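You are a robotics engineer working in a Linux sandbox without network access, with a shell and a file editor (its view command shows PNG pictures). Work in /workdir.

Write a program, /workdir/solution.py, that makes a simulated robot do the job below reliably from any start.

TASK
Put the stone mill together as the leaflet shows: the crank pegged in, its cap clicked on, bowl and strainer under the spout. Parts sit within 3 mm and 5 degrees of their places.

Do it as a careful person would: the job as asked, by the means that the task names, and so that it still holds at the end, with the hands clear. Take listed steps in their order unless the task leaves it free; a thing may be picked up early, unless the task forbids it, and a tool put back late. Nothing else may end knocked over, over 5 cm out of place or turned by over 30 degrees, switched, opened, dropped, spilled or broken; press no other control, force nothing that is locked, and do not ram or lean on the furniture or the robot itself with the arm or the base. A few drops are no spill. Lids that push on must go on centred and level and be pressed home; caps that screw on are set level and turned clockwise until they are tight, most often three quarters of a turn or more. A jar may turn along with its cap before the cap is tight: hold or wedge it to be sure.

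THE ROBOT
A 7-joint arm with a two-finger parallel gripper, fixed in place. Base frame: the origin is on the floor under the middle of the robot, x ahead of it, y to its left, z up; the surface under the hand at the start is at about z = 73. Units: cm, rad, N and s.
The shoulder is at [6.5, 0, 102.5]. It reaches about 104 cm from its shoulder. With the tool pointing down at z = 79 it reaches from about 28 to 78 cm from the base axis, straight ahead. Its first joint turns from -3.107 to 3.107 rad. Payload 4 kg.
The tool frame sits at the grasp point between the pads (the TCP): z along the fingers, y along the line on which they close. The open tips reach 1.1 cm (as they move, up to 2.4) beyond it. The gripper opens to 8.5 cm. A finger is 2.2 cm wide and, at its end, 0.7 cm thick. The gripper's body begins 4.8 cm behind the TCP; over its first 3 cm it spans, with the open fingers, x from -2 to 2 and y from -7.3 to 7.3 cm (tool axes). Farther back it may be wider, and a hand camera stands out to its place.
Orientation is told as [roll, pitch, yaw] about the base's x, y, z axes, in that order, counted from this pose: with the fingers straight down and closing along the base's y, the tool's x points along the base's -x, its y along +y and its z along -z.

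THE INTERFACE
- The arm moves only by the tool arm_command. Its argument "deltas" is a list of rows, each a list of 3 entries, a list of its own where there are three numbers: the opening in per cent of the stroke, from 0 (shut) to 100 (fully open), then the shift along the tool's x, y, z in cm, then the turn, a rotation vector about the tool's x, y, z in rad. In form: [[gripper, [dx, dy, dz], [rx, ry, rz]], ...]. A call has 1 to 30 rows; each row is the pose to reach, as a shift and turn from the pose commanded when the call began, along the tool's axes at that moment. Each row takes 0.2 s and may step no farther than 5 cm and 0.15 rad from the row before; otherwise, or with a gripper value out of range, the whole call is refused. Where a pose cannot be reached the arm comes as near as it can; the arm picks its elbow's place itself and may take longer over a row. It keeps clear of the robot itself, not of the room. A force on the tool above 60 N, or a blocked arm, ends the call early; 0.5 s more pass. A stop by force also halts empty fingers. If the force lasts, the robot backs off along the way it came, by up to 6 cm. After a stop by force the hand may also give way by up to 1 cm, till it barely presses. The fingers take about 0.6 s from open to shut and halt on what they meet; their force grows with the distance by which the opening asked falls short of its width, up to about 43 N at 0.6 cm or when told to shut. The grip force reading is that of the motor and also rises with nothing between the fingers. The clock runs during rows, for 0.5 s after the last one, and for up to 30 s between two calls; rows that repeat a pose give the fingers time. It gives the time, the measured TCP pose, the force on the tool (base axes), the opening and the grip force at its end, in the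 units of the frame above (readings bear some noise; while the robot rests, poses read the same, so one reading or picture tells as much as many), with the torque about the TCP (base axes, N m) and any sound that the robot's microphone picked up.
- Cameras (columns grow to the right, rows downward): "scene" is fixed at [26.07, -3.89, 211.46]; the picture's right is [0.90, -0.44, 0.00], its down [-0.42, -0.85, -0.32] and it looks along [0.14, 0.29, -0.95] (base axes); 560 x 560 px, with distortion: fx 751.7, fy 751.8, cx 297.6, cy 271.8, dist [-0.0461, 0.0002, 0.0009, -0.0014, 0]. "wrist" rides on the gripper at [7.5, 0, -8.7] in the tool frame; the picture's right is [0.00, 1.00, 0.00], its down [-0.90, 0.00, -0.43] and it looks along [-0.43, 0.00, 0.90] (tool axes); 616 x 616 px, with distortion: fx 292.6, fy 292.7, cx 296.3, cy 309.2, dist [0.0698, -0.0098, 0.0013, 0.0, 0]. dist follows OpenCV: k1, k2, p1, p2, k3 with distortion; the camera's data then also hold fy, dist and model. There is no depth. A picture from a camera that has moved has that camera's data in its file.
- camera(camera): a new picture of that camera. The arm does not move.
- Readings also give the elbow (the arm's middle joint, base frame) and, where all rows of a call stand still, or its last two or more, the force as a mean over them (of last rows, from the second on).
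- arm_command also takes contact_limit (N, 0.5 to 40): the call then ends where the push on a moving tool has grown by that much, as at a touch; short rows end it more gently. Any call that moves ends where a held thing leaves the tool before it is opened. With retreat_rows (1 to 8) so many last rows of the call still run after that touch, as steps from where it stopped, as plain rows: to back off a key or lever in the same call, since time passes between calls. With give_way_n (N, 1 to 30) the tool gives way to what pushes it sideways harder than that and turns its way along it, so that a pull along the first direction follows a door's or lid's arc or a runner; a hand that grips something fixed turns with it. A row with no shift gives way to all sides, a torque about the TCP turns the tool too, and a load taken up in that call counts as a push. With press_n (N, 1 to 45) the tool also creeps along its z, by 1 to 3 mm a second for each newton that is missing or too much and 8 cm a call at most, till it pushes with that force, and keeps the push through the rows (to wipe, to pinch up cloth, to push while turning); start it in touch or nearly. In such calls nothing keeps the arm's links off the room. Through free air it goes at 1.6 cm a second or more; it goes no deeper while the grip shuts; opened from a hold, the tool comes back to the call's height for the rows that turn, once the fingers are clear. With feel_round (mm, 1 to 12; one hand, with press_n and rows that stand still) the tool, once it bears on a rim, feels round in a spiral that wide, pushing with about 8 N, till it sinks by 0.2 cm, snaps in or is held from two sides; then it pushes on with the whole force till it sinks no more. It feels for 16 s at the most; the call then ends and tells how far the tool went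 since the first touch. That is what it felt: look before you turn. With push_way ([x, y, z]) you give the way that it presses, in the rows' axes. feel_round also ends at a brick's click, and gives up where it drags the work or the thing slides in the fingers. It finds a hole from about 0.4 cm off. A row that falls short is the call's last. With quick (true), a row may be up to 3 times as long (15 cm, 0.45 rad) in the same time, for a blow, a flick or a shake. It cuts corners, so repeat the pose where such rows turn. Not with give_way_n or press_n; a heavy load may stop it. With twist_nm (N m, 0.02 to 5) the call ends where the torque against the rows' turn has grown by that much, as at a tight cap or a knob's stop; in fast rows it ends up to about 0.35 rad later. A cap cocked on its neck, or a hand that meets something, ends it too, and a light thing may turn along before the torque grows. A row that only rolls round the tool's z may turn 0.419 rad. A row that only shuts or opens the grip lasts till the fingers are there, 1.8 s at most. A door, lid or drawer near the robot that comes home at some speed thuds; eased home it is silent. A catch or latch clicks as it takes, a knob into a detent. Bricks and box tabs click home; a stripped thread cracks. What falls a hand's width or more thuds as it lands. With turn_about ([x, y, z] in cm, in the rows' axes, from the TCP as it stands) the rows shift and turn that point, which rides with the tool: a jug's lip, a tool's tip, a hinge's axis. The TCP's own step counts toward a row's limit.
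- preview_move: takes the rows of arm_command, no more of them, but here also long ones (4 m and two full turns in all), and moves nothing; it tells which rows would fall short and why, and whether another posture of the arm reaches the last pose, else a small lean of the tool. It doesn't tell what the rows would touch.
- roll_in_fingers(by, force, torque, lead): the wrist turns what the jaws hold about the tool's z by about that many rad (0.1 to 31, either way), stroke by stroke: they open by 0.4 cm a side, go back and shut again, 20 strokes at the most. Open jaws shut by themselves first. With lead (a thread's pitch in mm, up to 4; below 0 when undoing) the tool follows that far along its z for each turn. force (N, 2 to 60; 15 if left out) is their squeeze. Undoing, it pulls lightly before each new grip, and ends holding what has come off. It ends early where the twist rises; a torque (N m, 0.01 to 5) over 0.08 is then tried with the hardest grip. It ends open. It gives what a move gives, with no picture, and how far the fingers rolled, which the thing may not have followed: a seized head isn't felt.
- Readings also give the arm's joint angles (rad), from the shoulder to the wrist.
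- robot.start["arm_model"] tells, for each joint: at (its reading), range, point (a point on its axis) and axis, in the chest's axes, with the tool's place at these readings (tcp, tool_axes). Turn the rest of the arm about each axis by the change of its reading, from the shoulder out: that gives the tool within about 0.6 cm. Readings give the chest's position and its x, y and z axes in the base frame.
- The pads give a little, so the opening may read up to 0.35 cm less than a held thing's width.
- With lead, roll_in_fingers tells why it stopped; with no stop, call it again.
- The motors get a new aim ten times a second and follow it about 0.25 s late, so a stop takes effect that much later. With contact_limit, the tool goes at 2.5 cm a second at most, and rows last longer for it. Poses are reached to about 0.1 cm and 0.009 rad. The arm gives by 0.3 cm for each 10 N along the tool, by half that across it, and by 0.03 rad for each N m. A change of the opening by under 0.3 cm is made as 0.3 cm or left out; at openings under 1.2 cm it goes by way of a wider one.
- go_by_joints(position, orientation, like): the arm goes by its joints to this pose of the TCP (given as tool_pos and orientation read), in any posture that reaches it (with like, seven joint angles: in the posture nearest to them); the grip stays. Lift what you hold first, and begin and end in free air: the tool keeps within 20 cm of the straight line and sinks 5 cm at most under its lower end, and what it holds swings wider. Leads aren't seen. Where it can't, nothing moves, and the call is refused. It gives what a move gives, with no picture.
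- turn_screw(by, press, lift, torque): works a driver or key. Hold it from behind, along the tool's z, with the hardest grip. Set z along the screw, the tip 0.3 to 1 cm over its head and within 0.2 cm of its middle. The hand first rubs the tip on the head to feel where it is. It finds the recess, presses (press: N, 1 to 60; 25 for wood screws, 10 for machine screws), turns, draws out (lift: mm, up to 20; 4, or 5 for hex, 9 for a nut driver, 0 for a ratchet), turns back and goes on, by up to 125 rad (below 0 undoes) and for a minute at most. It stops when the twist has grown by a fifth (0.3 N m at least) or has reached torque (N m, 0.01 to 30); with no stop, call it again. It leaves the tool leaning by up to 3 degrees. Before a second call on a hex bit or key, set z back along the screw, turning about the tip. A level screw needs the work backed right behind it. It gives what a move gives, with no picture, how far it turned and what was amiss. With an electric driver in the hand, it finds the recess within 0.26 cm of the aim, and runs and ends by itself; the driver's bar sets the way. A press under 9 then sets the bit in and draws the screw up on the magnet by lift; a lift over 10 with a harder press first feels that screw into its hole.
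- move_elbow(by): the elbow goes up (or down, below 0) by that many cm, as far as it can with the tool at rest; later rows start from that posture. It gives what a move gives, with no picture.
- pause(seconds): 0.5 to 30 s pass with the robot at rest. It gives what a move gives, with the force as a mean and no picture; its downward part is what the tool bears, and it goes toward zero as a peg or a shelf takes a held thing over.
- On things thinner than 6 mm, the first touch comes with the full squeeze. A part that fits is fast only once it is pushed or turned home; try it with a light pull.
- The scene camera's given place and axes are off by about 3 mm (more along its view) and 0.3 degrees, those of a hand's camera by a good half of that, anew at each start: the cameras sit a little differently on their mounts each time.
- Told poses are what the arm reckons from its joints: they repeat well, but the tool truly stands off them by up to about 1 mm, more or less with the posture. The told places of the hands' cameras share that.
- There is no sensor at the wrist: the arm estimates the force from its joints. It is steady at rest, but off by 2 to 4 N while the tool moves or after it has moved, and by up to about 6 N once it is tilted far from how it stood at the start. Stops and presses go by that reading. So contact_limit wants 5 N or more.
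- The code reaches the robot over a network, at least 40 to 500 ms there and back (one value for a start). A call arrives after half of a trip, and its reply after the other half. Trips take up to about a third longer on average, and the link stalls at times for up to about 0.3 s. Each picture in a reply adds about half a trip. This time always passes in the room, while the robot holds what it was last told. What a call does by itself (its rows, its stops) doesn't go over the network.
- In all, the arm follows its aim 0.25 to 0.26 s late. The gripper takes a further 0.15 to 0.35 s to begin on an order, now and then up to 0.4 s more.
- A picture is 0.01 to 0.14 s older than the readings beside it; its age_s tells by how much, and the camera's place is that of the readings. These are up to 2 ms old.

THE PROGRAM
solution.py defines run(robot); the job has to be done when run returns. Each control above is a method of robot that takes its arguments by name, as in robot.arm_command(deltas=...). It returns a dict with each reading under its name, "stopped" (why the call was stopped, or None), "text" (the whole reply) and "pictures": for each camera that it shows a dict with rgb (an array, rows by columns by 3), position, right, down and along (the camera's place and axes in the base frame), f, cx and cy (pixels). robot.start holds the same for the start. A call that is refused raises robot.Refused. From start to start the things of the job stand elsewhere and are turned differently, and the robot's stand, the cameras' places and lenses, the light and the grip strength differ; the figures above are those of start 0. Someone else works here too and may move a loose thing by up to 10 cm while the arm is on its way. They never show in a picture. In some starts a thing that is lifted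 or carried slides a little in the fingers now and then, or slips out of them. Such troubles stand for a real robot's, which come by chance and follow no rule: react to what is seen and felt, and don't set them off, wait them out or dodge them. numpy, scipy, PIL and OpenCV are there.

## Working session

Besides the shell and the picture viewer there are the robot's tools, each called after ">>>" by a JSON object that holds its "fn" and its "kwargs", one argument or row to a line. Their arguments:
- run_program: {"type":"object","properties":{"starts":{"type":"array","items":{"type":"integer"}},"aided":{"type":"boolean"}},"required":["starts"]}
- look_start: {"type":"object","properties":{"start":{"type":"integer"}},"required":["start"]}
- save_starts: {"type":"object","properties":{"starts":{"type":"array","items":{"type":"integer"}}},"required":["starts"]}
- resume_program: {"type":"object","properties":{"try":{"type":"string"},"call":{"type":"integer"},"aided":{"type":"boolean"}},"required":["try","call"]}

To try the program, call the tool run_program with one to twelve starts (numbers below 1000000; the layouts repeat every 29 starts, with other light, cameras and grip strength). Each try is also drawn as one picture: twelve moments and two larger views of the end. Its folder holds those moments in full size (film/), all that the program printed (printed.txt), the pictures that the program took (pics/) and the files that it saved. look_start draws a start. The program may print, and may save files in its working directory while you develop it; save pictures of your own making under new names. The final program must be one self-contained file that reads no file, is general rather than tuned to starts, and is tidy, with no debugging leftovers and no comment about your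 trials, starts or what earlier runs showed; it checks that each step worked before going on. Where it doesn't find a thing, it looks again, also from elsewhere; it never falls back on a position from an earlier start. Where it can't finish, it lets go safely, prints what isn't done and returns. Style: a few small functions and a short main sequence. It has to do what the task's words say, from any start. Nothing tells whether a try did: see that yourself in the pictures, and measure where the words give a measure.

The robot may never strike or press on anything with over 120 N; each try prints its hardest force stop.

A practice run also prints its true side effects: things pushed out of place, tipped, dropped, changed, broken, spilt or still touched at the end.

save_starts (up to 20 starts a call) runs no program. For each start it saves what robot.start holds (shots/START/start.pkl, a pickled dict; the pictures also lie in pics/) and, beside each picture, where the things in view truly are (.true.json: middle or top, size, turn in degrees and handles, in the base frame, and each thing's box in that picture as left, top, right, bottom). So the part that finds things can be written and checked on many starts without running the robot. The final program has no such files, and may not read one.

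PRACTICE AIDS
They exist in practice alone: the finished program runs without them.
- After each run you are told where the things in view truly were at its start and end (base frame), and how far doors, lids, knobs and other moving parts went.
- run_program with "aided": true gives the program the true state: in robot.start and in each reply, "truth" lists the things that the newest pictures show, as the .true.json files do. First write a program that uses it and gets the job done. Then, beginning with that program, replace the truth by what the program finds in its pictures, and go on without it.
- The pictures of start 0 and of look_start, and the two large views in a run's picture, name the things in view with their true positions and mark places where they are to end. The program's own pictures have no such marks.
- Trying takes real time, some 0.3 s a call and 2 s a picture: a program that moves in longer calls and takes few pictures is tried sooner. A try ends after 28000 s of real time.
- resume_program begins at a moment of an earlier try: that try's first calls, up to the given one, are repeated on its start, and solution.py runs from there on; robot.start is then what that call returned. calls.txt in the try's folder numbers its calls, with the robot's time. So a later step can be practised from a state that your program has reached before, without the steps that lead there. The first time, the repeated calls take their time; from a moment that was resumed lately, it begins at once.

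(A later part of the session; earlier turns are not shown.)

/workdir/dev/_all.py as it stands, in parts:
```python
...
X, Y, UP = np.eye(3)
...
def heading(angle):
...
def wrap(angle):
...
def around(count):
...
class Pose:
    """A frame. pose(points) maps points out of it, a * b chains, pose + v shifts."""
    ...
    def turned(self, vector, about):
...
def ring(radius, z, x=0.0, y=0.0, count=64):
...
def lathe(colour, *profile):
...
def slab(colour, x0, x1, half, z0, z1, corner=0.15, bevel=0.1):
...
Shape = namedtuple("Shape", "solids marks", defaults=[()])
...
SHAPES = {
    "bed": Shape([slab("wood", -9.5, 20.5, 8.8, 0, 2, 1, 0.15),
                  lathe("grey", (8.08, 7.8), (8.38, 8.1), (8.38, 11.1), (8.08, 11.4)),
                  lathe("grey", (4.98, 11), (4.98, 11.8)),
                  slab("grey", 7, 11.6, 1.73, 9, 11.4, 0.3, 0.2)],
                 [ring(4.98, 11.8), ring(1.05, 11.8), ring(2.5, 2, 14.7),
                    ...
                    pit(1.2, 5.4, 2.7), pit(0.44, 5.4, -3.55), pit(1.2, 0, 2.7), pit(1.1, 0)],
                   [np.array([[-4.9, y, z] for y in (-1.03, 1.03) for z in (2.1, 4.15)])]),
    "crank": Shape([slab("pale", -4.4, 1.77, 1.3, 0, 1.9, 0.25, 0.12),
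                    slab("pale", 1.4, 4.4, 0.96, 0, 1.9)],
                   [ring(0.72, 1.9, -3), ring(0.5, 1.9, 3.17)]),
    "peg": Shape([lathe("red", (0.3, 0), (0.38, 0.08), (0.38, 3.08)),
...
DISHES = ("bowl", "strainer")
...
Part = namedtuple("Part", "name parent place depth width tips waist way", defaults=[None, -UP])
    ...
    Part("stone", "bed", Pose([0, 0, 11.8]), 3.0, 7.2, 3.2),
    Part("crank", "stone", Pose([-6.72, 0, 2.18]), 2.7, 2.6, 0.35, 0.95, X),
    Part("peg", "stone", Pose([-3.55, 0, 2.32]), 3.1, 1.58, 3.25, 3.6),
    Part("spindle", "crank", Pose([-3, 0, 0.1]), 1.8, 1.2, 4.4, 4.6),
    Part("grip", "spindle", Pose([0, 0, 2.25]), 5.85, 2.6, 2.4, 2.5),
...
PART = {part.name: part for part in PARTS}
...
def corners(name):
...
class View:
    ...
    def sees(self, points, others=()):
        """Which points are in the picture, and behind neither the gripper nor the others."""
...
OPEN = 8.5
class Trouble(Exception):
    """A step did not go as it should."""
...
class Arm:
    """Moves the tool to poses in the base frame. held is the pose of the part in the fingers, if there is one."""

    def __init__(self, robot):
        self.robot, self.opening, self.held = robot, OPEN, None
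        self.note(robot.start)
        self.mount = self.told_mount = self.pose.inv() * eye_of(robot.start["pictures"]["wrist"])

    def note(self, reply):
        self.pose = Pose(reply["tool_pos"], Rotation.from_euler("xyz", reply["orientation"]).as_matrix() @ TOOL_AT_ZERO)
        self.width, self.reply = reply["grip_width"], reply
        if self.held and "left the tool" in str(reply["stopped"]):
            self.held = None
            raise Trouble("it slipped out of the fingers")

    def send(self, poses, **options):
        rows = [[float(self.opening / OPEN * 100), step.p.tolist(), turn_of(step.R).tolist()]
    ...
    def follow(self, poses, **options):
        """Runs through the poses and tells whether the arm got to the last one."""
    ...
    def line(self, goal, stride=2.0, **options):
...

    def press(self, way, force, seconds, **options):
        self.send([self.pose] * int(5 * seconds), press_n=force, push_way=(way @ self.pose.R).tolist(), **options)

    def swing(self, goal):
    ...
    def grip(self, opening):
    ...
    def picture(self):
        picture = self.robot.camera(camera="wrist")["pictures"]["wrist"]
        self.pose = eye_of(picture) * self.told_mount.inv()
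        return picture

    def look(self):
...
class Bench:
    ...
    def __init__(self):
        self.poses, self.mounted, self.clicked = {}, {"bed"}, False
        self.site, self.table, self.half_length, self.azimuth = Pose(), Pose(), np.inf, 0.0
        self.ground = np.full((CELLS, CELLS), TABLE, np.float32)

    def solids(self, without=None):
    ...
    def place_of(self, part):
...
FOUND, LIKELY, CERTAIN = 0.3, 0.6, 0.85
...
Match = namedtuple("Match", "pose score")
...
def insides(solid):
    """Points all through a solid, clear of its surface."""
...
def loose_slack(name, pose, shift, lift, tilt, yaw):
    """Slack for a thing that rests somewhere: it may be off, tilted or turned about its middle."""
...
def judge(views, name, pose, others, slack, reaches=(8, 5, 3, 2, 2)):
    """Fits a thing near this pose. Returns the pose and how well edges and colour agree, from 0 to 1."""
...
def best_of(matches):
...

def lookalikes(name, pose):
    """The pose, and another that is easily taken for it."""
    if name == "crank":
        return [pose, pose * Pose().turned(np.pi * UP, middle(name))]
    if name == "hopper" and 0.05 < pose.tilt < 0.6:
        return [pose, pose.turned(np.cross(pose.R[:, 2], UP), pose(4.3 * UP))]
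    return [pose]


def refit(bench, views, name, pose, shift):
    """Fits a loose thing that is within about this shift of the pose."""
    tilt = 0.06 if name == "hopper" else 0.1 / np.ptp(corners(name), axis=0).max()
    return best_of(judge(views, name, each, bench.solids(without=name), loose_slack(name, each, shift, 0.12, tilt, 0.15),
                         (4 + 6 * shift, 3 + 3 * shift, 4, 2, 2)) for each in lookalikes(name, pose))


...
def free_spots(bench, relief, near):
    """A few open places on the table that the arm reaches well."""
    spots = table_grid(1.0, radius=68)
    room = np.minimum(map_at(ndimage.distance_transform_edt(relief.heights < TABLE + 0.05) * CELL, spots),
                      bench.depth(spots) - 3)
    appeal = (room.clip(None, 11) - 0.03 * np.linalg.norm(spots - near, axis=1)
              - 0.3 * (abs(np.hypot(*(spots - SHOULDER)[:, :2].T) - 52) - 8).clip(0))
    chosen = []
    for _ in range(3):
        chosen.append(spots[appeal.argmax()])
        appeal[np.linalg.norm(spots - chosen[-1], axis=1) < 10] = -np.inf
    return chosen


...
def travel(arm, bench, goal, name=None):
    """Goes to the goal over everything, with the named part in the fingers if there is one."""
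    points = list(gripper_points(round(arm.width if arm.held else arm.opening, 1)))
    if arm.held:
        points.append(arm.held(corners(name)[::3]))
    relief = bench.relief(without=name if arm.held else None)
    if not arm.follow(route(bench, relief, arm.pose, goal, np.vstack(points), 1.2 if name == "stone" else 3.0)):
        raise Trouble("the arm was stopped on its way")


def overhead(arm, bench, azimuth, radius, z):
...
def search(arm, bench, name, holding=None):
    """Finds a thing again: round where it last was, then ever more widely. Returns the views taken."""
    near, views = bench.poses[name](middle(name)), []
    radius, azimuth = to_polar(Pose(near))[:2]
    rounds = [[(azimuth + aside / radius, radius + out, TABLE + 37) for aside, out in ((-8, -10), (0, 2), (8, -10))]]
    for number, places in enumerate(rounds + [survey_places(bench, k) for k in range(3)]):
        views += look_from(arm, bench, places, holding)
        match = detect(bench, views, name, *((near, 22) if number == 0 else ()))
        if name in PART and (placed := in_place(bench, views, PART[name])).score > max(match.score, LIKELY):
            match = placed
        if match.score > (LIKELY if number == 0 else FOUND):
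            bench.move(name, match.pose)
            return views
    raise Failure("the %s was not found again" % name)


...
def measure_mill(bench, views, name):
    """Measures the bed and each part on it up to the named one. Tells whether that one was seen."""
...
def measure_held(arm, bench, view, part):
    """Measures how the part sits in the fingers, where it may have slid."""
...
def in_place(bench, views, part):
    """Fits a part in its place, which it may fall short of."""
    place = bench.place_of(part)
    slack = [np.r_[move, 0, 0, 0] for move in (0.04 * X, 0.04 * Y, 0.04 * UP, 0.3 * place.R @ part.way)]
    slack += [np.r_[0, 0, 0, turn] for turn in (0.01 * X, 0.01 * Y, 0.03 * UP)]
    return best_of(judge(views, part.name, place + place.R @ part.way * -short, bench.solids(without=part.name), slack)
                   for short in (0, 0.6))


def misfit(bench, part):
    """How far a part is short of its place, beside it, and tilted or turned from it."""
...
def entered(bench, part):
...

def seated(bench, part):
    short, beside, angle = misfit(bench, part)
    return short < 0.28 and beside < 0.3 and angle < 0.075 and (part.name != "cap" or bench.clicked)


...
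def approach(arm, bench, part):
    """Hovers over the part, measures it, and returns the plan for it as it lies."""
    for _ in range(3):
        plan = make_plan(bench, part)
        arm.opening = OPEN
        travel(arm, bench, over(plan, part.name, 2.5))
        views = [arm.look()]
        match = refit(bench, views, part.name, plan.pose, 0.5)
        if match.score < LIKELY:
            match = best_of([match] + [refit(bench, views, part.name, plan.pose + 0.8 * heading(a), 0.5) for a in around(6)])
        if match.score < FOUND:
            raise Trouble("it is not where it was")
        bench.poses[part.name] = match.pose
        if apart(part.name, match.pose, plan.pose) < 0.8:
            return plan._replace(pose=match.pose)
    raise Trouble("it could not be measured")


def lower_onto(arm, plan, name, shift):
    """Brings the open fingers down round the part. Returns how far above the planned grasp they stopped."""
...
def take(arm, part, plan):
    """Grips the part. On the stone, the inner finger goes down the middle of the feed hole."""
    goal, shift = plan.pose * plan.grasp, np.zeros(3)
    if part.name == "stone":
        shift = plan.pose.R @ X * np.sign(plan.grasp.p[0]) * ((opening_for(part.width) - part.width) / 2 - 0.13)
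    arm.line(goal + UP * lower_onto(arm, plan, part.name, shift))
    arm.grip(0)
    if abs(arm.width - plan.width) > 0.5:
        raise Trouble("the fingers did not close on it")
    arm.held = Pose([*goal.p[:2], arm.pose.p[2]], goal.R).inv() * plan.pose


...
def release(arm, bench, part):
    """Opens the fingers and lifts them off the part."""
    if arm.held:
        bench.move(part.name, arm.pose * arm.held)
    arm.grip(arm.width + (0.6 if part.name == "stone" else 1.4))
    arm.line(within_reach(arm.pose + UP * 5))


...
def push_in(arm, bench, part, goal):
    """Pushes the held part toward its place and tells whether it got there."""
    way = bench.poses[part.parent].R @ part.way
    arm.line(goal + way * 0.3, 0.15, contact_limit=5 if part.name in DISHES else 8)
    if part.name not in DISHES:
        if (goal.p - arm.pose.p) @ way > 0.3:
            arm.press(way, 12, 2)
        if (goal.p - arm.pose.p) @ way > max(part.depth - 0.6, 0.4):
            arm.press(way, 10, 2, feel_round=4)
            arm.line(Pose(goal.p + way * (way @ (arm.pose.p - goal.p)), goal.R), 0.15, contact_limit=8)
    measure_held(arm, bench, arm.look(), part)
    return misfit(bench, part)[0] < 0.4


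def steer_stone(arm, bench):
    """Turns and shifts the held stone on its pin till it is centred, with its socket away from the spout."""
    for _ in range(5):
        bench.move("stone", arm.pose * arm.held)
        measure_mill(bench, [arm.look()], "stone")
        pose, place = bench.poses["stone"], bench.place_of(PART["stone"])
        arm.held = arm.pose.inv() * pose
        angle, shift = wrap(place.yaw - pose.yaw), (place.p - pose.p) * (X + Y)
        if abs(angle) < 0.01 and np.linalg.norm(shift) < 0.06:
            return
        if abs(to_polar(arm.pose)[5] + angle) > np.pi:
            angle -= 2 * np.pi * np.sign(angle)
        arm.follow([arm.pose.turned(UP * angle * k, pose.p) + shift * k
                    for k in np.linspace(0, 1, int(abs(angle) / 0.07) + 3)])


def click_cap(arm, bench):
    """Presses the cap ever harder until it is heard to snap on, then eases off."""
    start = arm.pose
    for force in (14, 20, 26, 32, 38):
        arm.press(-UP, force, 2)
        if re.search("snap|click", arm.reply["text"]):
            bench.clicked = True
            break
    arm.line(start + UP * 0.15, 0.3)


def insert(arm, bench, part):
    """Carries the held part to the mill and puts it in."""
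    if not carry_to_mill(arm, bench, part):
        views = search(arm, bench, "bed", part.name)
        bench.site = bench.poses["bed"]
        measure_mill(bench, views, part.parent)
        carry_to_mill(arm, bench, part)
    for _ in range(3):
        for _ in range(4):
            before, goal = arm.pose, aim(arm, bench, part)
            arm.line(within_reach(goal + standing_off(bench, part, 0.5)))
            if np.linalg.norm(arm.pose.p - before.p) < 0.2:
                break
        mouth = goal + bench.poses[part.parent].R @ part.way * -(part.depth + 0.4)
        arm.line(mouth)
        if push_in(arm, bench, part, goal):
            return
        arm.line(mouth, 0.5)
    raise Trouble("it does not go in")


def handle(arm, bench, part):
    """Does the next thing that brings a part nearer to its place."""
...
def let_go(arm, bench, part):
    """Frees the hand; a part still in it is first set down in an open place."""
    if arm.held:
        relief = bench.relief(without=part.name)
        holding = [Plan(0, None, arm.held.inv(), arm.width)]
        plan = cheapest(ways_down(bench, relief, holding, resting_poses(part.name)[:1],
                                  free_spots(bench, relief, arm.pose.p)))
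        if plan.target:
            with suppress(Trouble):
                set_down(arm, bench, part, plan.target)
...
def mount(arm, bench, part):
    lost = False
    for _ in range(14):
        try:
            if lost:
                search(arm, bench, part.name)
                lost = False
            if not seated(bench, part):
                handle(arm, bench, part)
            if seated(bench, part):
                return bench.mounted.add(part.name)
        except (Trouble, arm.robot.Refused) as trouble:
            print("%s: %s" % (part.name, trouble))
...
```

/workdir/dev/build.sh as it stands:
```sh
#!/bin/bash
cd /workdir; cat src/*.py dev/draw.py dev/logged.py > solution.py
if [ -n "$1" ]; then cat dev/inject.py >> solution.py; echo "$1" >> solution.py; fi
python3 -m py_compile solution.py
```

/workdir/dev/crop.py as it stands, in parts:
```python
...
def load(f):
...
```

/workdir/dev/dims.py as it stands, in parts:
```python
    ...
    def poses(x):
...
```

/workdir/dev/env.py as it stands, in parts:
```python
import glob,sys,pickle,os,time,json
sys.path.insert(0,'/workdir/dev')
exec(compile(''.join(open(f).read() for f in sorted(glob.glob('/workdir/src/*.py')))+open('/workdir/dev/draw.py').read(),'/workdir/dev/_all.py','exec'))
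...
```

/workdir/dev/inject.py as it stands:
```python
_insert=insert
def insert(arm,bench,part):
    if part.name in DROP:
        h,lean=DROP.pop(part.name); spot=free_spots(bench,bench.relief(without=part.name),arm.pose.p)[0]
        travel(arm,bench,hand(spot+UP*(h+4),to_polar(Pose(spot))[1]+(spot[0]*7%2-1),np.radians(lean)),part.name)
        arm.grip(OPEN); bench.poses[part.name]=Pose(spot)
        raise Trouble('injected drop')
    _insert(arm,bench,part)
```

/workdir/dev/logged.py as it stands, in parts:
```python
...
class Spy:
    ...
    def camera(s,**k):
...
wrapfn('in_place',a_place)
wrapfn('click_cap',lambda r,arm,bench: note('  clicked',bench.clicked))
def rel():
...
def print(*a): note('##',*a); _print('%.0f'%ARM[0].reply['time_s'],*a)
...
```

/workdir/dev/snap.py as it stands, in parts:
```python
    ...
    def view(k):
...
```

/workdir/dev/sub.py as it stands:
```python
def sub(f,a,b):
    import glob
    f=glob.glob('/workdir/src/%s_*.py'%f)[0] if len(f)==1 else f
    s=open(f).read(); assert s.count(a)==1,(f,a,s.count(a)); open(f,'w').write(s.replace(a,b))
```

View /tmp/a.png

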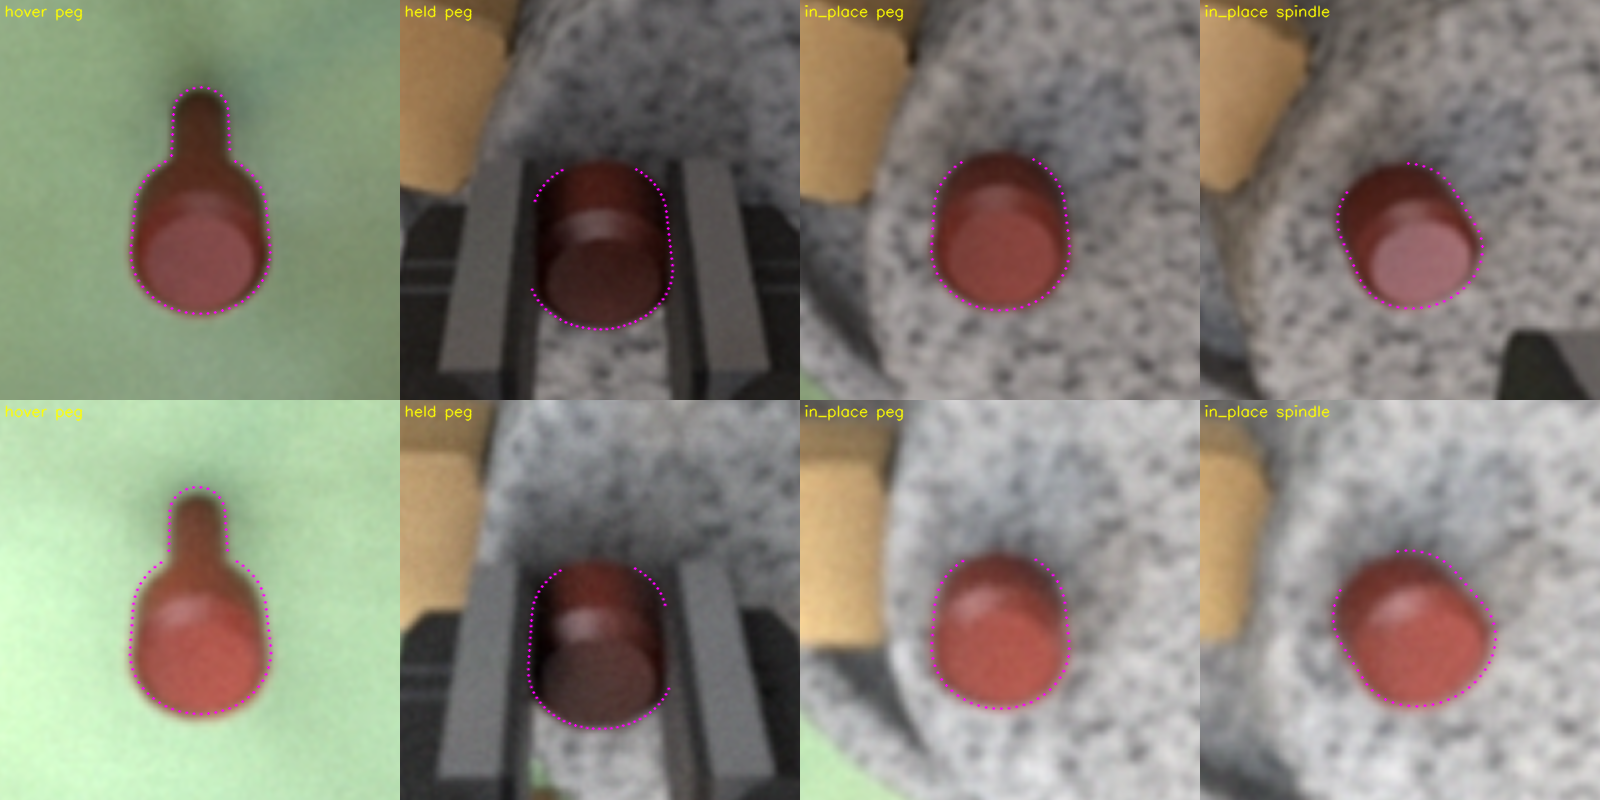

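```bash
cd /workdir && grep "peg" runs/019_start68/log.txt | cut -c1-150; grep -E "^(13[5-9]|14[0-9]|15[0-5]) " runs/019_start68/calls.txt | tr '\n' ';'; python3 -c "
import json,glob
d=json.load(open(glob.glob('/workdir/shots/3/pics/*scene.true.json')[0])); print(type(d)); 
ks=set()
for t in (d if isinstance(d,list) else d.get('things',d)): ks|=set(t)
print(ks)"
```

```text
  199 plan peg 0.01 lean 0 target None q [ 1.    0.84  0.56  0.97 -0.42  1.43 -1.42]
  205   hover peg (37.42 41.00 72.95 yaw 44.8 tilt 0.3) 0.96 moved 0.13 err [-0.07 -0.1  -0.01] tilt 0
  211   took peg w 1.60 short 0.01
  216   held peg s1.00 slid [0.02 0.02 0.07] [-0.2 -0.3 -0. ] misfit [4.87 0.01 0.01] err [-0.17 -0.12 -0.15] tilt 1
  219   held peg s0.98 slid [-0.    0.01  0.02] [-0.1  0.7 -0. ] misfit [3.6  0.04 0.01] err [-0.16 -0.19 -0.12] tilt 1
  227   held peg s0.97 slid [-0.01 -0.01  0.01] [ 0.  -0.1  0. ] misfit [0.12 0.09 0.  ] err [-0.17 -0.2  -0.2 ] tilt 0
  227   pushed peg True left 0.13 F [ 1.2 -0.1  2.1]
  232   in_place peg 1.00 misfit [0.19 0.01 0.  ] err [-0.12 -0.13 -0.14] tilt 0 bed s0.87 err [-0.05 -0.05 -0.09] tilt 0 yaw -0 | stone s0.88 err [-0
135 260.8 s arm_command;136 262.2 s arm_command;137 263.7 s arm_command;138 263.8 s camera;139 271.0 s arm_command;140 271.1 s camera;141 272.9 s arm_command;142 275.4 s arm_command;143 276.4 s arm_command;144 278.0 s arm_command;145 279.7 s arm_command;146 286.5 s arm_command;147 286.5 s camera;148 287.1 s camera;149 289.3 s arm_command;150 289.3 s camera;151 291.6 s arm_command;152 292.5 s arm_command;153 299.1 s arm_command;154 302.9 s arm_command;155 302.9 s camera;<class 'dict'>
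{'box', 'yaw', 'centre', 'handles', 'foot_top_z', 'size', 'tilt', 'pivot', 'name', 'axis', 'shut_open', 'now', 'moves'}
```

```bash
cd /workdir && awk '$2>=220 && $2<=234' runs/019_start68/calls.txt; cat > solution.py <<'E'
import numpy as np
def run(robot):
    def cmd(label, rows, **k):
        r = robot.arm_command(deltas=rows, **k)
        print(label, r['tool_pos'], r['ft_force'], r['grip_width'], r['stopped'], [l for l in r['text'].split('\n') if 'heard' in l])
        return r
    def truth():
        r = robot.camera(camera='wrist')
        print([(t['name'], t['centre'], t['foot_top_z']) for t in r['truth'] if t['name'] in ('locking peg', 'upper millstone', 'crank arm')])
    z = lambda g, d: [g, [0, 0, d], [0, 0, 0]]
    truth()
    cmd('open', [z(36, 0)] * 2)
    cmd('up', [z(36, -1), z(36, -2), z(36, -2)])
    truth()
    cmd('shut', [z(0, 0)] * 2)
    cmd('touch', [z(0, 0.15 * k) for k in range(1, 11)], contact_limit=6)
    for f in (10, 18, 26, 34):
        cmd('press %d' % f, [z(0, 0)] * 10, press_n=f)
        truth()
    cmd('up', [z(0, -1), z(0, -2), z(0, -3)])
    truth()
    for by in (20, 20):
        r = robot.move_elbow(by=by); print(r['text'])
E
```

```text
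111 220.2 s arm_command
112 221.2 s arm_command
113 227.2 s arm_command
114 227.2 s camera
115 228.9 s arm_command
116 230.2 s arm_command
117 232.2 s arm_command
118 232.3 s camera
```

>>> {"fn": "resume_program", "kwargs": {
  "try": "019_start68",
  "call": 113,
  "aided": true
}}

```text
start 68: the program ran to its end; ended at 248 s after 18 calls; force stops 0; side effects: none; picture: runs/020_start68/film.png
truly, at the start (base frame, cm): mill bed middle [58.6, 31.7, 78.9], turned -51.0 degrees; bronze bush middle [16.3, 36.1, 74.1], turned 169.0 degrees; pivot pin middle [25.3, 37.3, 75.6], turned -45.0 degrees; upper millstone middle [40.6, 52.0, 75.7], turned 20.0 degrees; crank arm middle [49.4, 15.6, 74.0], turned -96.0 degrees; locking peg middle [37.5, 41.1, 75.1], turned 89.0 degrees; crank spindle middle [31.2, 31.4, 77.7], turned -45.0 degrees; crank grip middle [74.4, 3.0, 75.5], turned 136.0 degrees; bean hopper middle [32.4, 19.5, 75.3], turned 162.0 degrees; soy milk bowl middle [68.2, 9.2, 75.1], turned -42.0 degrees; strainer middle [62.0, -2.2, 74.4], turned 46.0 degrees; spindle cap middle [44.2, 24.3, 73.7], turned -135.0 degrees; peg block middle [30.3, 32.4, 74.2], turned -45.0 degrees; red cake box lid flap middle [24.0, 47.1, 73.1], turned to 0.0 degrees (shut 90.0, open 0.0); red cake box right lid wing middle [11.0, 47.3, 73.1], turned to 0.0 degrees (shut 90.0, open 0.0); red cake box lid middle [17.2, 53.9, 73.1], turned to 0.0 degrees (shut 90.0, open 0.0)
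truly, at the end (base frame, cm): mill bed middle [58.6, 31.7, 78.9], turned -51.0 degrees; upper millstone middle [55.3, 35.8, 87.5], turned -51.0 degrees; crank arm middle [51.1, 41.1, 87.9], turned -52.0 degrees; locking peg middle [53.1, 38.6, 89.4], turned 83.0 degrees; crank spindle middle [31.2, 31.4, 77.7], turned -45.0 degrees; crank grip middle [74.4, 3.0, 75.5], turned 136.0 degrees; bean hopper middle [32.4, 19.5, 75.3], turned 162.0 degrees; soy milk bowl middle [68.2, 9.2, 75.1], turned -42.0 degrees; strainer middle [62.0, -2.2, 74.4], turned 46.0 degrees; spindle cap middle [44.2, 24.3, 73.7], turned -135.0 degrees; mill leaflet middle [75.3, 50.7, 86.3], turned -51.0 degrees; peg block middle [30.3, 32.4, 74.2], turned -45.0 degrees; red cake box lid flap middle [24.0, 47.1, 73.1], turned to 0.0 degrees (shut 90.0, open 0.0); red cake box left lid wing middle [23.8, 60.1, 73.1], turned to 0.0 degrees (shut 90.0, open 0.0); yellow mooncake middle [29.7, 69.7, 74.9], turned 6.0 degrees; red cake box lid middle [17.2, 53.9, 73.1], turned to 0.0 degrees (shut 90.0, open 0.0)
truly, parts that move: red cake box lid flap turns from 90 (shut) to 0 (open) degrees: 0 at the start, 0 to 0 on the way, 0 at the end; red cake box right lid wing turns from 90 (shut) to 0 (open) degrees: 0 at the start, 0 to 0 on the way, 0 at the end; red cake box lid turns from 90 (shut) to 0 (open) degrees: 0 at the start, 0 to 0 on the way, 0 at the end; red cake box left lid wing turns from 90 (shut) to 0 (open) degrees: 0 at the start, 0 to 0 on the way, 0 at the end
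g peg', [53.1, 38.6, 89.5], [87.3, 91.6])]
open [52.99, 38.46, 92.85] [1.3, 0.1, 1.5] 3.04 None []
up [53.03, 38.49, 94.9] [1.9, -0.2, -3.4] 3.08 None []
[('upper millstone', [55.3, 35.8, 87.5], [84.8, 90.2]), ('crank arm', [51.1, 41.1, 87.9], [86.9, 89.0]), ('locking peg', [53.1, 38.6, 89.5], [87.3, 91.6])]
shut [53.03, 38.49, 94.9] [1.9, -0.2, -3.3] 0.0 None []
touch [53.05, 38.43, 93.98] [1.5, 1.2, 0.9] 0.0 stopped in row 8: the force on the tool changed by as much as was asked; the commanded pose now lies on the row's line, as far along as the tool got []
press 10 [53.04, 38.43, 93.97] [0.0, 0.0, 8.9] 0.0 None []
[('upper millstone', [55.3, 35.8, 87.5], [84.8, 90.2]), ('crank arm', [51.1, 41.1, 87.9], [86.8, 89.0]), ('locking peg', [53.1, 38.6, 89.4], [87.3, 91.6])]
press 18 [53.04, 38.42, 93.95] [-2.6, -2.2, 18.4] 0.0 None []
[('upper millstone', [55.3, 35.8, 87.5], [84.8, 90.2]), ('crank arm', [51.1, 41.1, 87.9], [86.8, 89.0]), ('locking peg', [53.1, 38.6, 89.4], [87.3, 91.6])]
press 26 [53.03, 38.42, 93.94] [-5.0, -4.1, 26.6] 0.0 None []
[('upper millstone', [55.3, 35.8, 87.5], [84.8, 90.2]), ('crank arm', [51.1, 41.1, 87.9], [86.8, 89.0]), ('locking peg', [53.1, 38.6, 89.4], [87.3, 91.6])]
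press 34 [53.02, 38.42, 93.94] [-5.6, -5.7, 34.5] 0.0 None []
[('upper millstone', [55.3, 35.8, 87.5], [84.8, 90.2]), ('crank arm', [51.1, 41.1, 87.9], [86.8, 89.0]), ('locking peg', [53.1, 38.6, 89.4], [87.3, 91.6])]
up [53.06, 38.46, 94.53] [1.6, -0.3, -1.7] 0.0 None []
[('upper millstone', [55.3, 35.8, 87.5], [84.8, 90.2]), ('crank arm', [51.1, 41.1, 87.9], [86.8, 89.0]), ('locking peg', [53.1, 38.6, 89.4], [87.3, 91.6])]
time_s: 246.8
tool_pos: [53.05, 38.45, 94.48]
orientation: [-0.007, -0.009, -2.457]
ft_force: [1.4, -0.2, -1.8]
ft_torque: [-0.02, 0.26, -0.04]
grip_width: 0.0
gripper_force: 24.8
joint angles: [0.75, 0.801, 0.168, 0.976, -0.129, 1.384, 0.075]
elbow: [28.49, 20.31, 131.7]
out of reach, approached as far as the arm can: row 1
chest position: [-0.0, 0.0, 102.47]
chest axes: [[1.0, 0.0, 0.0], [0.0, 1.0, 0.0], [0.0, 0.0, 1.0]]
time_s: 247.6
tool_pos: [53.05, 38.45, 94.49]
orientation: [-0.007, -0.009, -2.457]
ft_force: [1.4, -0.2, -1.8]
ft_torque: [-0.03, 0.26, -0.03]
grip_width: 0.0
gripper_force: 25.1
joint angles: [0.75, 0.801, 0.168, 0.976, -0.129, 1.384, 0.075]
elbow: [28.49, 20.31, 131.7]
out of reach, approached as far as the arm can: row 1
chest position: [-0.0, 0.0, 102.47]
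chest axes: [[1.0, 0.0, 0.0], [0.0, 1.0, 0.0], [0.0, 0.0, 1.0]]
```

```bash
cd /workdir && cat > /tmp/e2.py <<'E'
import sys; sys.path.insert(0,'/workdir/dev')
from sub import sub
sub('b','lathe("grey", (8.08, 7.8), (8.38, 8.1), (8.38, 11.1), (8.08, 11.4))','lathe("grey", (8.05, 7.8), (8.35, 8.1), (8.35, 11), (7.95, 11.4))')
sub('b','''    "crank": Shape([slab("pale", -4.4, 1.77, 1.3, 0, 1.9, 0.25, 0.12),
                    slab("pale", 1.4, 4.4, 0.96, 0, 1.9)],
                   [ring(0.72, 1.9, -3), ring(0.5, 1.9, 3.17)]),''','''    "crank": Shape([slab("pale", -4.4, 1.77, 1.3, 0, 1.95, 0.25), slab("pale", 1.4, 4.4, 0.97, 0, 1.95)],
                   [ring(0.72, 1.95, -3), ring(0.5, 1.95, 3.17)]),''')
sub('b','for z in (2.1, 4.15)]','for z in (2.2, 4.25)]')
sub('b','Pose([-6.72, 0, 2.18]), 2.7, 2.6, 0.35, 0.95, X)','Pose([-6.72, 0, 2.27]), 2.7, 2.6, 0.35, 0.97, X)')
sub('b','Pose([-3.55, 0, 2.32]), 3.1,','Pose([-3.55, 0, 2.5]), 2.9,')
sub('b','Part("spindle", "crank", Pose([-3, 0, 0.1]), 1.8','Part("spindle", "crank", Pose([-3, 0, 0.1]), 1.85')
sub('d','''    """Moves the tool to poses in the base frame. held is the pose of the part in the fingers, if there is one."""

    def __init__(self, robot):
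        self.robot, self.opening, self.held = robot, OPEN, None
''','''    """Moves the tool to poses in the base frame.

    held: the pose of the part in the fingers, if there is one. clicked: whether something was heard to snap home.
    """

    def __init__(self, robot):
        self.robot, self.opening, self.held, self.clicked = robot, OPEN, None, False
''')
sub('d','''        self.width, self.reply = reply["grip_width"], reply
''','''        self.width, self.reply = reply["grip_width"], reply
        self.listen(reply)
''')
sub('d','''    def note(self, reply):''','''    def listen(self, reply):
        self.clicked |= bool(re.search("heard.*(snap|click)", reply["text"]))

    def note(self, reply):''')
sub('d','''    def press(self, way, force, seconds, **options):
        self.send([self.pose] * int(5 * seconds), press_n=force, push_way=(way @ self.pose.R).tolist(), **options)
''','''    def press(self, way, force):
        self.send([self.pose] * 10, press_n=force, push_way=(way @ self.pose.R).tolist())

    def raise_elbow(self):
        """Brings the elbow back up if it has drifted aside."""
        if abs(wrap(self.reply["joint angles"][2])) > 0.6:
            with suppress(self.robot.Refused):
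                self.note(self.robot.move_elbow(by=10))
''')
sub('d','''        picture = self.robot.camera(camera="wrist")["pictures"]["wrist"]
''','''        reply = self.robot.camera(camera="wrist")
        self.listen(reply)
        picture = reply["pictures"]["wrist"]
''')
sub('e','self.poses, self.mounted, self.clicked = {}, {"bed"}, False','self.poses, self.mounted = {}, {"bed"}')
sub('e','''def lookalikes(''','''def first_or_best(matches, enough):
    """The first match if it is good enough, which spares working out the others."""
    first = next(matches)
    return first if first.score > enough else best_of([first, *matches])


def lookalikes(''')
sub('e','''    """Fits a loose thing that is within about this shift of the pose."""
    tilt = 0.06 if name == "hopper" else 0.1 / np.ptp(corners(name), axis=0).max()
    return best_of(judge(views, name, each, bench.solids(without=name), loose_slack(name, each, shift, 0.12, tilt, 0.15),
                         (4 + 6 * shift, 3 + 3 * shift, 4, 2, 2)) for each in lookalikes(name, pose))
''','''    """Fits a loose thing that is within about this shift of the pose. Little of it in sight counts against it."""
    others, reaches = bench.solids(without=name), (4 + 6 * shift, 3 + 3 * shift, 4, 2, 2)
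    tilt = 0.06 if name == "hopper" else 0.1 / np.ptp(corners(name), axis=0).max()
    pose, score = best_of(judge(views, name, each, others, loose_slack(name, each, shift, 0.12, tilt, 0.15), reaches)
                          for each in lookalikes(name, pose))
    inner = pose(np.vstack([insides(solid) for solid in SHAPES[name].solids]))
    return Match(pose, score * min(1, 2.5 * max(view.sees(inner, others).mean() for view in views)))
''')
sub('g','''        raise Trouble("the arm was stopped on its way")
''','''        raise Trouble("the arm was stopped on its way")
    arm.raise_elbow()
''')
sub('g','''        if name in PART and (placed := in_place(bench, views, PART[name])).score > max(match.score, LIKELY):
            match = placed
''','''        if name in PART and (placed := in_place(bench, views, PART[name])).score > max(match.score, LIKELY):
            match = placed
''')
sub('g','''    """Fits a part in its place, which it may fall short of."""
    place = bench.place_of(part)
    slack = [np.r_[move, 0, 0, 0] for move in (0.04 * X, 0.04 * Y, 0.04 * UP, 0.3 * place.R @ part.way)]
    slack += [np.r_[0, 0, 0, turn] for turn in (0.01 * X, 0.01 * Y, 0.03 * UP)]
    return best_of(judge(views, part.name, place + place.R @ part.way * -short, bench.solids(without=part.name), slack)
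                   for short in (0, 0.6))
''','''    """Fits a part in its place, which it may fall short of."""
    measure_mill(bench, views, part.parent)
    place = bench.place_of(part)
    way = place.R @ part.way
    slack = [np.r_[move, 0, 0, 0] for move in (0.08 * X, 0.08 * Y, 0.04 * UP, 0.3 * way)]
    slack += [np.r_[0, 0, 0, turn] for turn in (0.01 * X, 0.01 * Y, 0.03 * UP)]
    return first_or_best((judge(views, part.name, place + shift, bench.solids(without=part.name), slack)
                          for shift in [0 * way, -0.6 * way, *ring(0.2, 0, count=4)]), CERTAIN)
''')
sub('g','''    return short < 0.28 and beside < 0.3 and angle < 0.075 and (part.name != "cap" or bench.clicked)
''','''    return short < 0.28 and beside < 0.3 and angle < 0.075
''')
sub('g','''def seated(bench, part):
''','''def seated(arm, bench, part):
    if part.name == "cap":
        return arm.clicked
''')
sub('g','''        match = refit(bench, views, part.name, plan.pose, 0.5)
        if match.score < LIKELY:
            match = best_of([match] + [refit(bench, views, part.name, plan.pose + 0.8 * heading(a), 0.5) for a in around(6)])
''','''        match = first_or_best((refit(bench, views, part.name, plan.pose + shift, 0.5)
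                               for shift in [0 * UP, *ring(0.8, 0, count=6)]), LIKELY)
''')
sub('g','''    arm.line(goal + UP * lower_onto(arm, plan, part.name, shift))
    arm.grip(0)
''','''    goal += UP * lower_onto(arm, plan, part.name, shift)
    arm.opening = 0
    arm.line(goal)
    arm.grip(0)
''')
sub('g','arm.grip(arm.width + (0.6 if','arm.grip(arm.width + (0.4 if')
sub('g','''    if part.name not in DISHES:
        if (goal.p - arm.pose.p) @ way > 0.3:
            arm.press(way, 12, 2)
        if (goal.p - arm.pose.p) @ way > max(part.depth - 0.6, 0.4):
            arm.press(way, 10, 2, feel_round=4)
            arm.line(Pose(goal.p + way * (way @ (arm.pose.p - goal.p)), goal.R), 0.15, contact_limit=8)
    measure_held(arm, bench, arm.look(), part)
    return misfit(bench, part)[0] < 0.4
''','''    if part.name == "crank" or part.name not in DISHES and (goal.p - arm.pose.p) @ way > 0.3:
        arm.press(way, 12)
    measure_held(arm, bench, arm.look(), part)
    return misfit(bench, part)[0] < 0.4 or seated(arm, bench, part)
''')
sub('g','''    """Turns and shifts the held stone on its pin till it is centred, with its socket away from the spout."""
    for _ in range(5):''','''    """Turns and shifts the held stone on its pin till it is centred, with its socket away from the spout.

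    It is swayed to and fro meanwhile, so that friction does not hold it back.
    """
    for _ in range(3):''')
sub('g','np.linalg.norm(shift) < 0.06','np.linalg.norm(shift) < 0.08')
sub('g','''        arm.follow([arm.pose.turned(UP * angle * k, pose.p) + shift * k
                    for k in np.linspace(0, 1, int(abs(angle) / 0.07) + 3)])
''','''        turns = np.r_[np.linspace(0, angle, int(abs(angle) / 0.07) + 2), angle + 0.04 * np.sin(around(12)), angle]
        arm.follow([arm.pose.turned(UP * turn, pose.p) + shift for turn in turns])
''')
sub('g','''def click_cap(arm, bench):
    """Presses the cap ever harder until it is heard to snap on, then eases off."""
    start = arm.pose
    for force in (14, 20, 26, 32, 38):
        arm.press(-UP, force, 2)
        if re.search("snap|click", arm.reply["text"]):
            bench.clicked = True
            break
    arm.line(start + UP * 0.15, 0.3)
''','''def click_cap(arm):
    """Presses the cap ever harder until it is heard to snap on, or gives way without that."""
    start = arm.pose
    for force in (13, 17, 22, 28):
        if not arm.clicked and start.p[2] - arm.pose.p[2] < 0.6:
            arm.press(-UP, force)
''')
sub('g','''    """Carries the held part to the mill and puts it in."""''','''    """Carries the held part to the mill and puts it in. Where it meets a rim, it is tried a little to each side."""''')
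sub('g','''    for _ in range(3):
        for _ in range(4):
            before''','''    for ahead, aside in 0.13 * np.array([(0, 0), (1, 0), (-1, 0), (0, 1), (0, -1), (2, 0), (-2, 0)]):
        for _ in range(4):
            before''')
sub('g','''        mouth = goal + bench.poses[part.parent].R @ part.way * -(part.depth + 0.4)
        arm.line(mouth)
        if push_in(arm, bench, part, goal):
            return
        arm.line(mouth, 0.5)
''','''        way = bench.poses[part.parent].R @ part.way
        goal += ahead * np.cross(way, goal.R @ Y) + aside * goal.R @ Y
        arm.line(goal + way * -(part.depth + 0.4))
        if push_in(arm, bench, part, goal):
            return
        arm.line(goal + way * -(part.depth + 1.4), 0.5)
''')
sub('g','''        click_cap(arm, bench)
    release(arm, bench, part)
    arm.grip(OPEN)
    views = [arm.look()]
    measure_mill(bench, views, part.parent)
    match = in_place(bench, views, part)
''','''        click_cap(arm)
    release(arm, bench, part)
    arm.grip(OPEN)
    match = in_place(bench, [arm.look()], part)
''')
sub('g','''    lost = False
    for _ in range(14):
        try:
            if lost:
                search(arm, bench, part.name)
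                lost = False
            if not seated(bench, part):
                handle(arm, bench, part)
            if seated(bench, part):
                return bench.mounted.add(part.name)
''','''    lost = arm.clicked = False
    for _ in range(14):
        try:
            if lost and not (part.name == "cap" and arm.clicked):
                search(arm, bench, part.name)
                lost = False
            if not seated(arm, bench, part):
                handle(arm, bench, part)
            if seated(arm, bench, part):
                return bench.mounted.add(part.name)
''')
sub('g','''    """Frees the hand; a part still in it is first set down in an open place."""
    if arm.held:
''','''    """Frees the hand; a part that is not yet on the mill is first set down in an open place."""
    if arm.held:
        bench.poses[part.name] = arm.pose * arm.held
    if arm.held and not entered(bench, part):
''')
sub('/workdir/dev/logged.py',"lambda r,arm,bench: note('  clicked',bench.clicked))","""lambda r,arm: note('  clicked',arm.clicked))
_raise=Arm.raise_elbow
def araise(self):
    q=self.reply['joint angles']; p=self.pose; _raise(self)
    if q is not self.reply['joint angles']: note('  elbow',np.array(q),np.array(self.reply['joint angles']),self.pose.p-p.p)
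Arm.raise_elbow=araise""")
E
python3 /tmp/e2.py && dev/build.sh && python3 - <<'E'
import pickle
d=pickle.load(open('/workdir/shots/3/start.pkl','rb')); print([k for k in d])
E
cd dev && timeout 560 python3 t10.py 2>&1 | tail -30
```

```text
['stopped', 'text', 'time_s', 'tool_pos', 'orientation', 'ft_force', 'ft_torque', 'grip_width', 'gripper_force', 'joint angles', 'elbow', 'chest position', 'chest axes', 'pictures', 'arm_model']
```

```bash
cd /workdir && ls && cat dev/build.sh && wc -l src/*.py
```

```text
__pycache__
dev
pics
runs
shots
solution.py
src
start0
#!/bin/bash
cd /workdir; cat src/*.py dev/draw.py dev/logged.py > solution.py
if [ -n "$1" ]; then cat dev/inject.py >> solution.py; echo "$1" >> solution.py; fi
python3 -m py_compile solution.py
  148 src/a_geometry.py
  134 src/b_things.py
  172 src/c_vision.py
  144 src/d_arm.py
  289 src/e_bench.py
  206 src/f_plan.py
  422 src/g_steps.py
 1515 total
```

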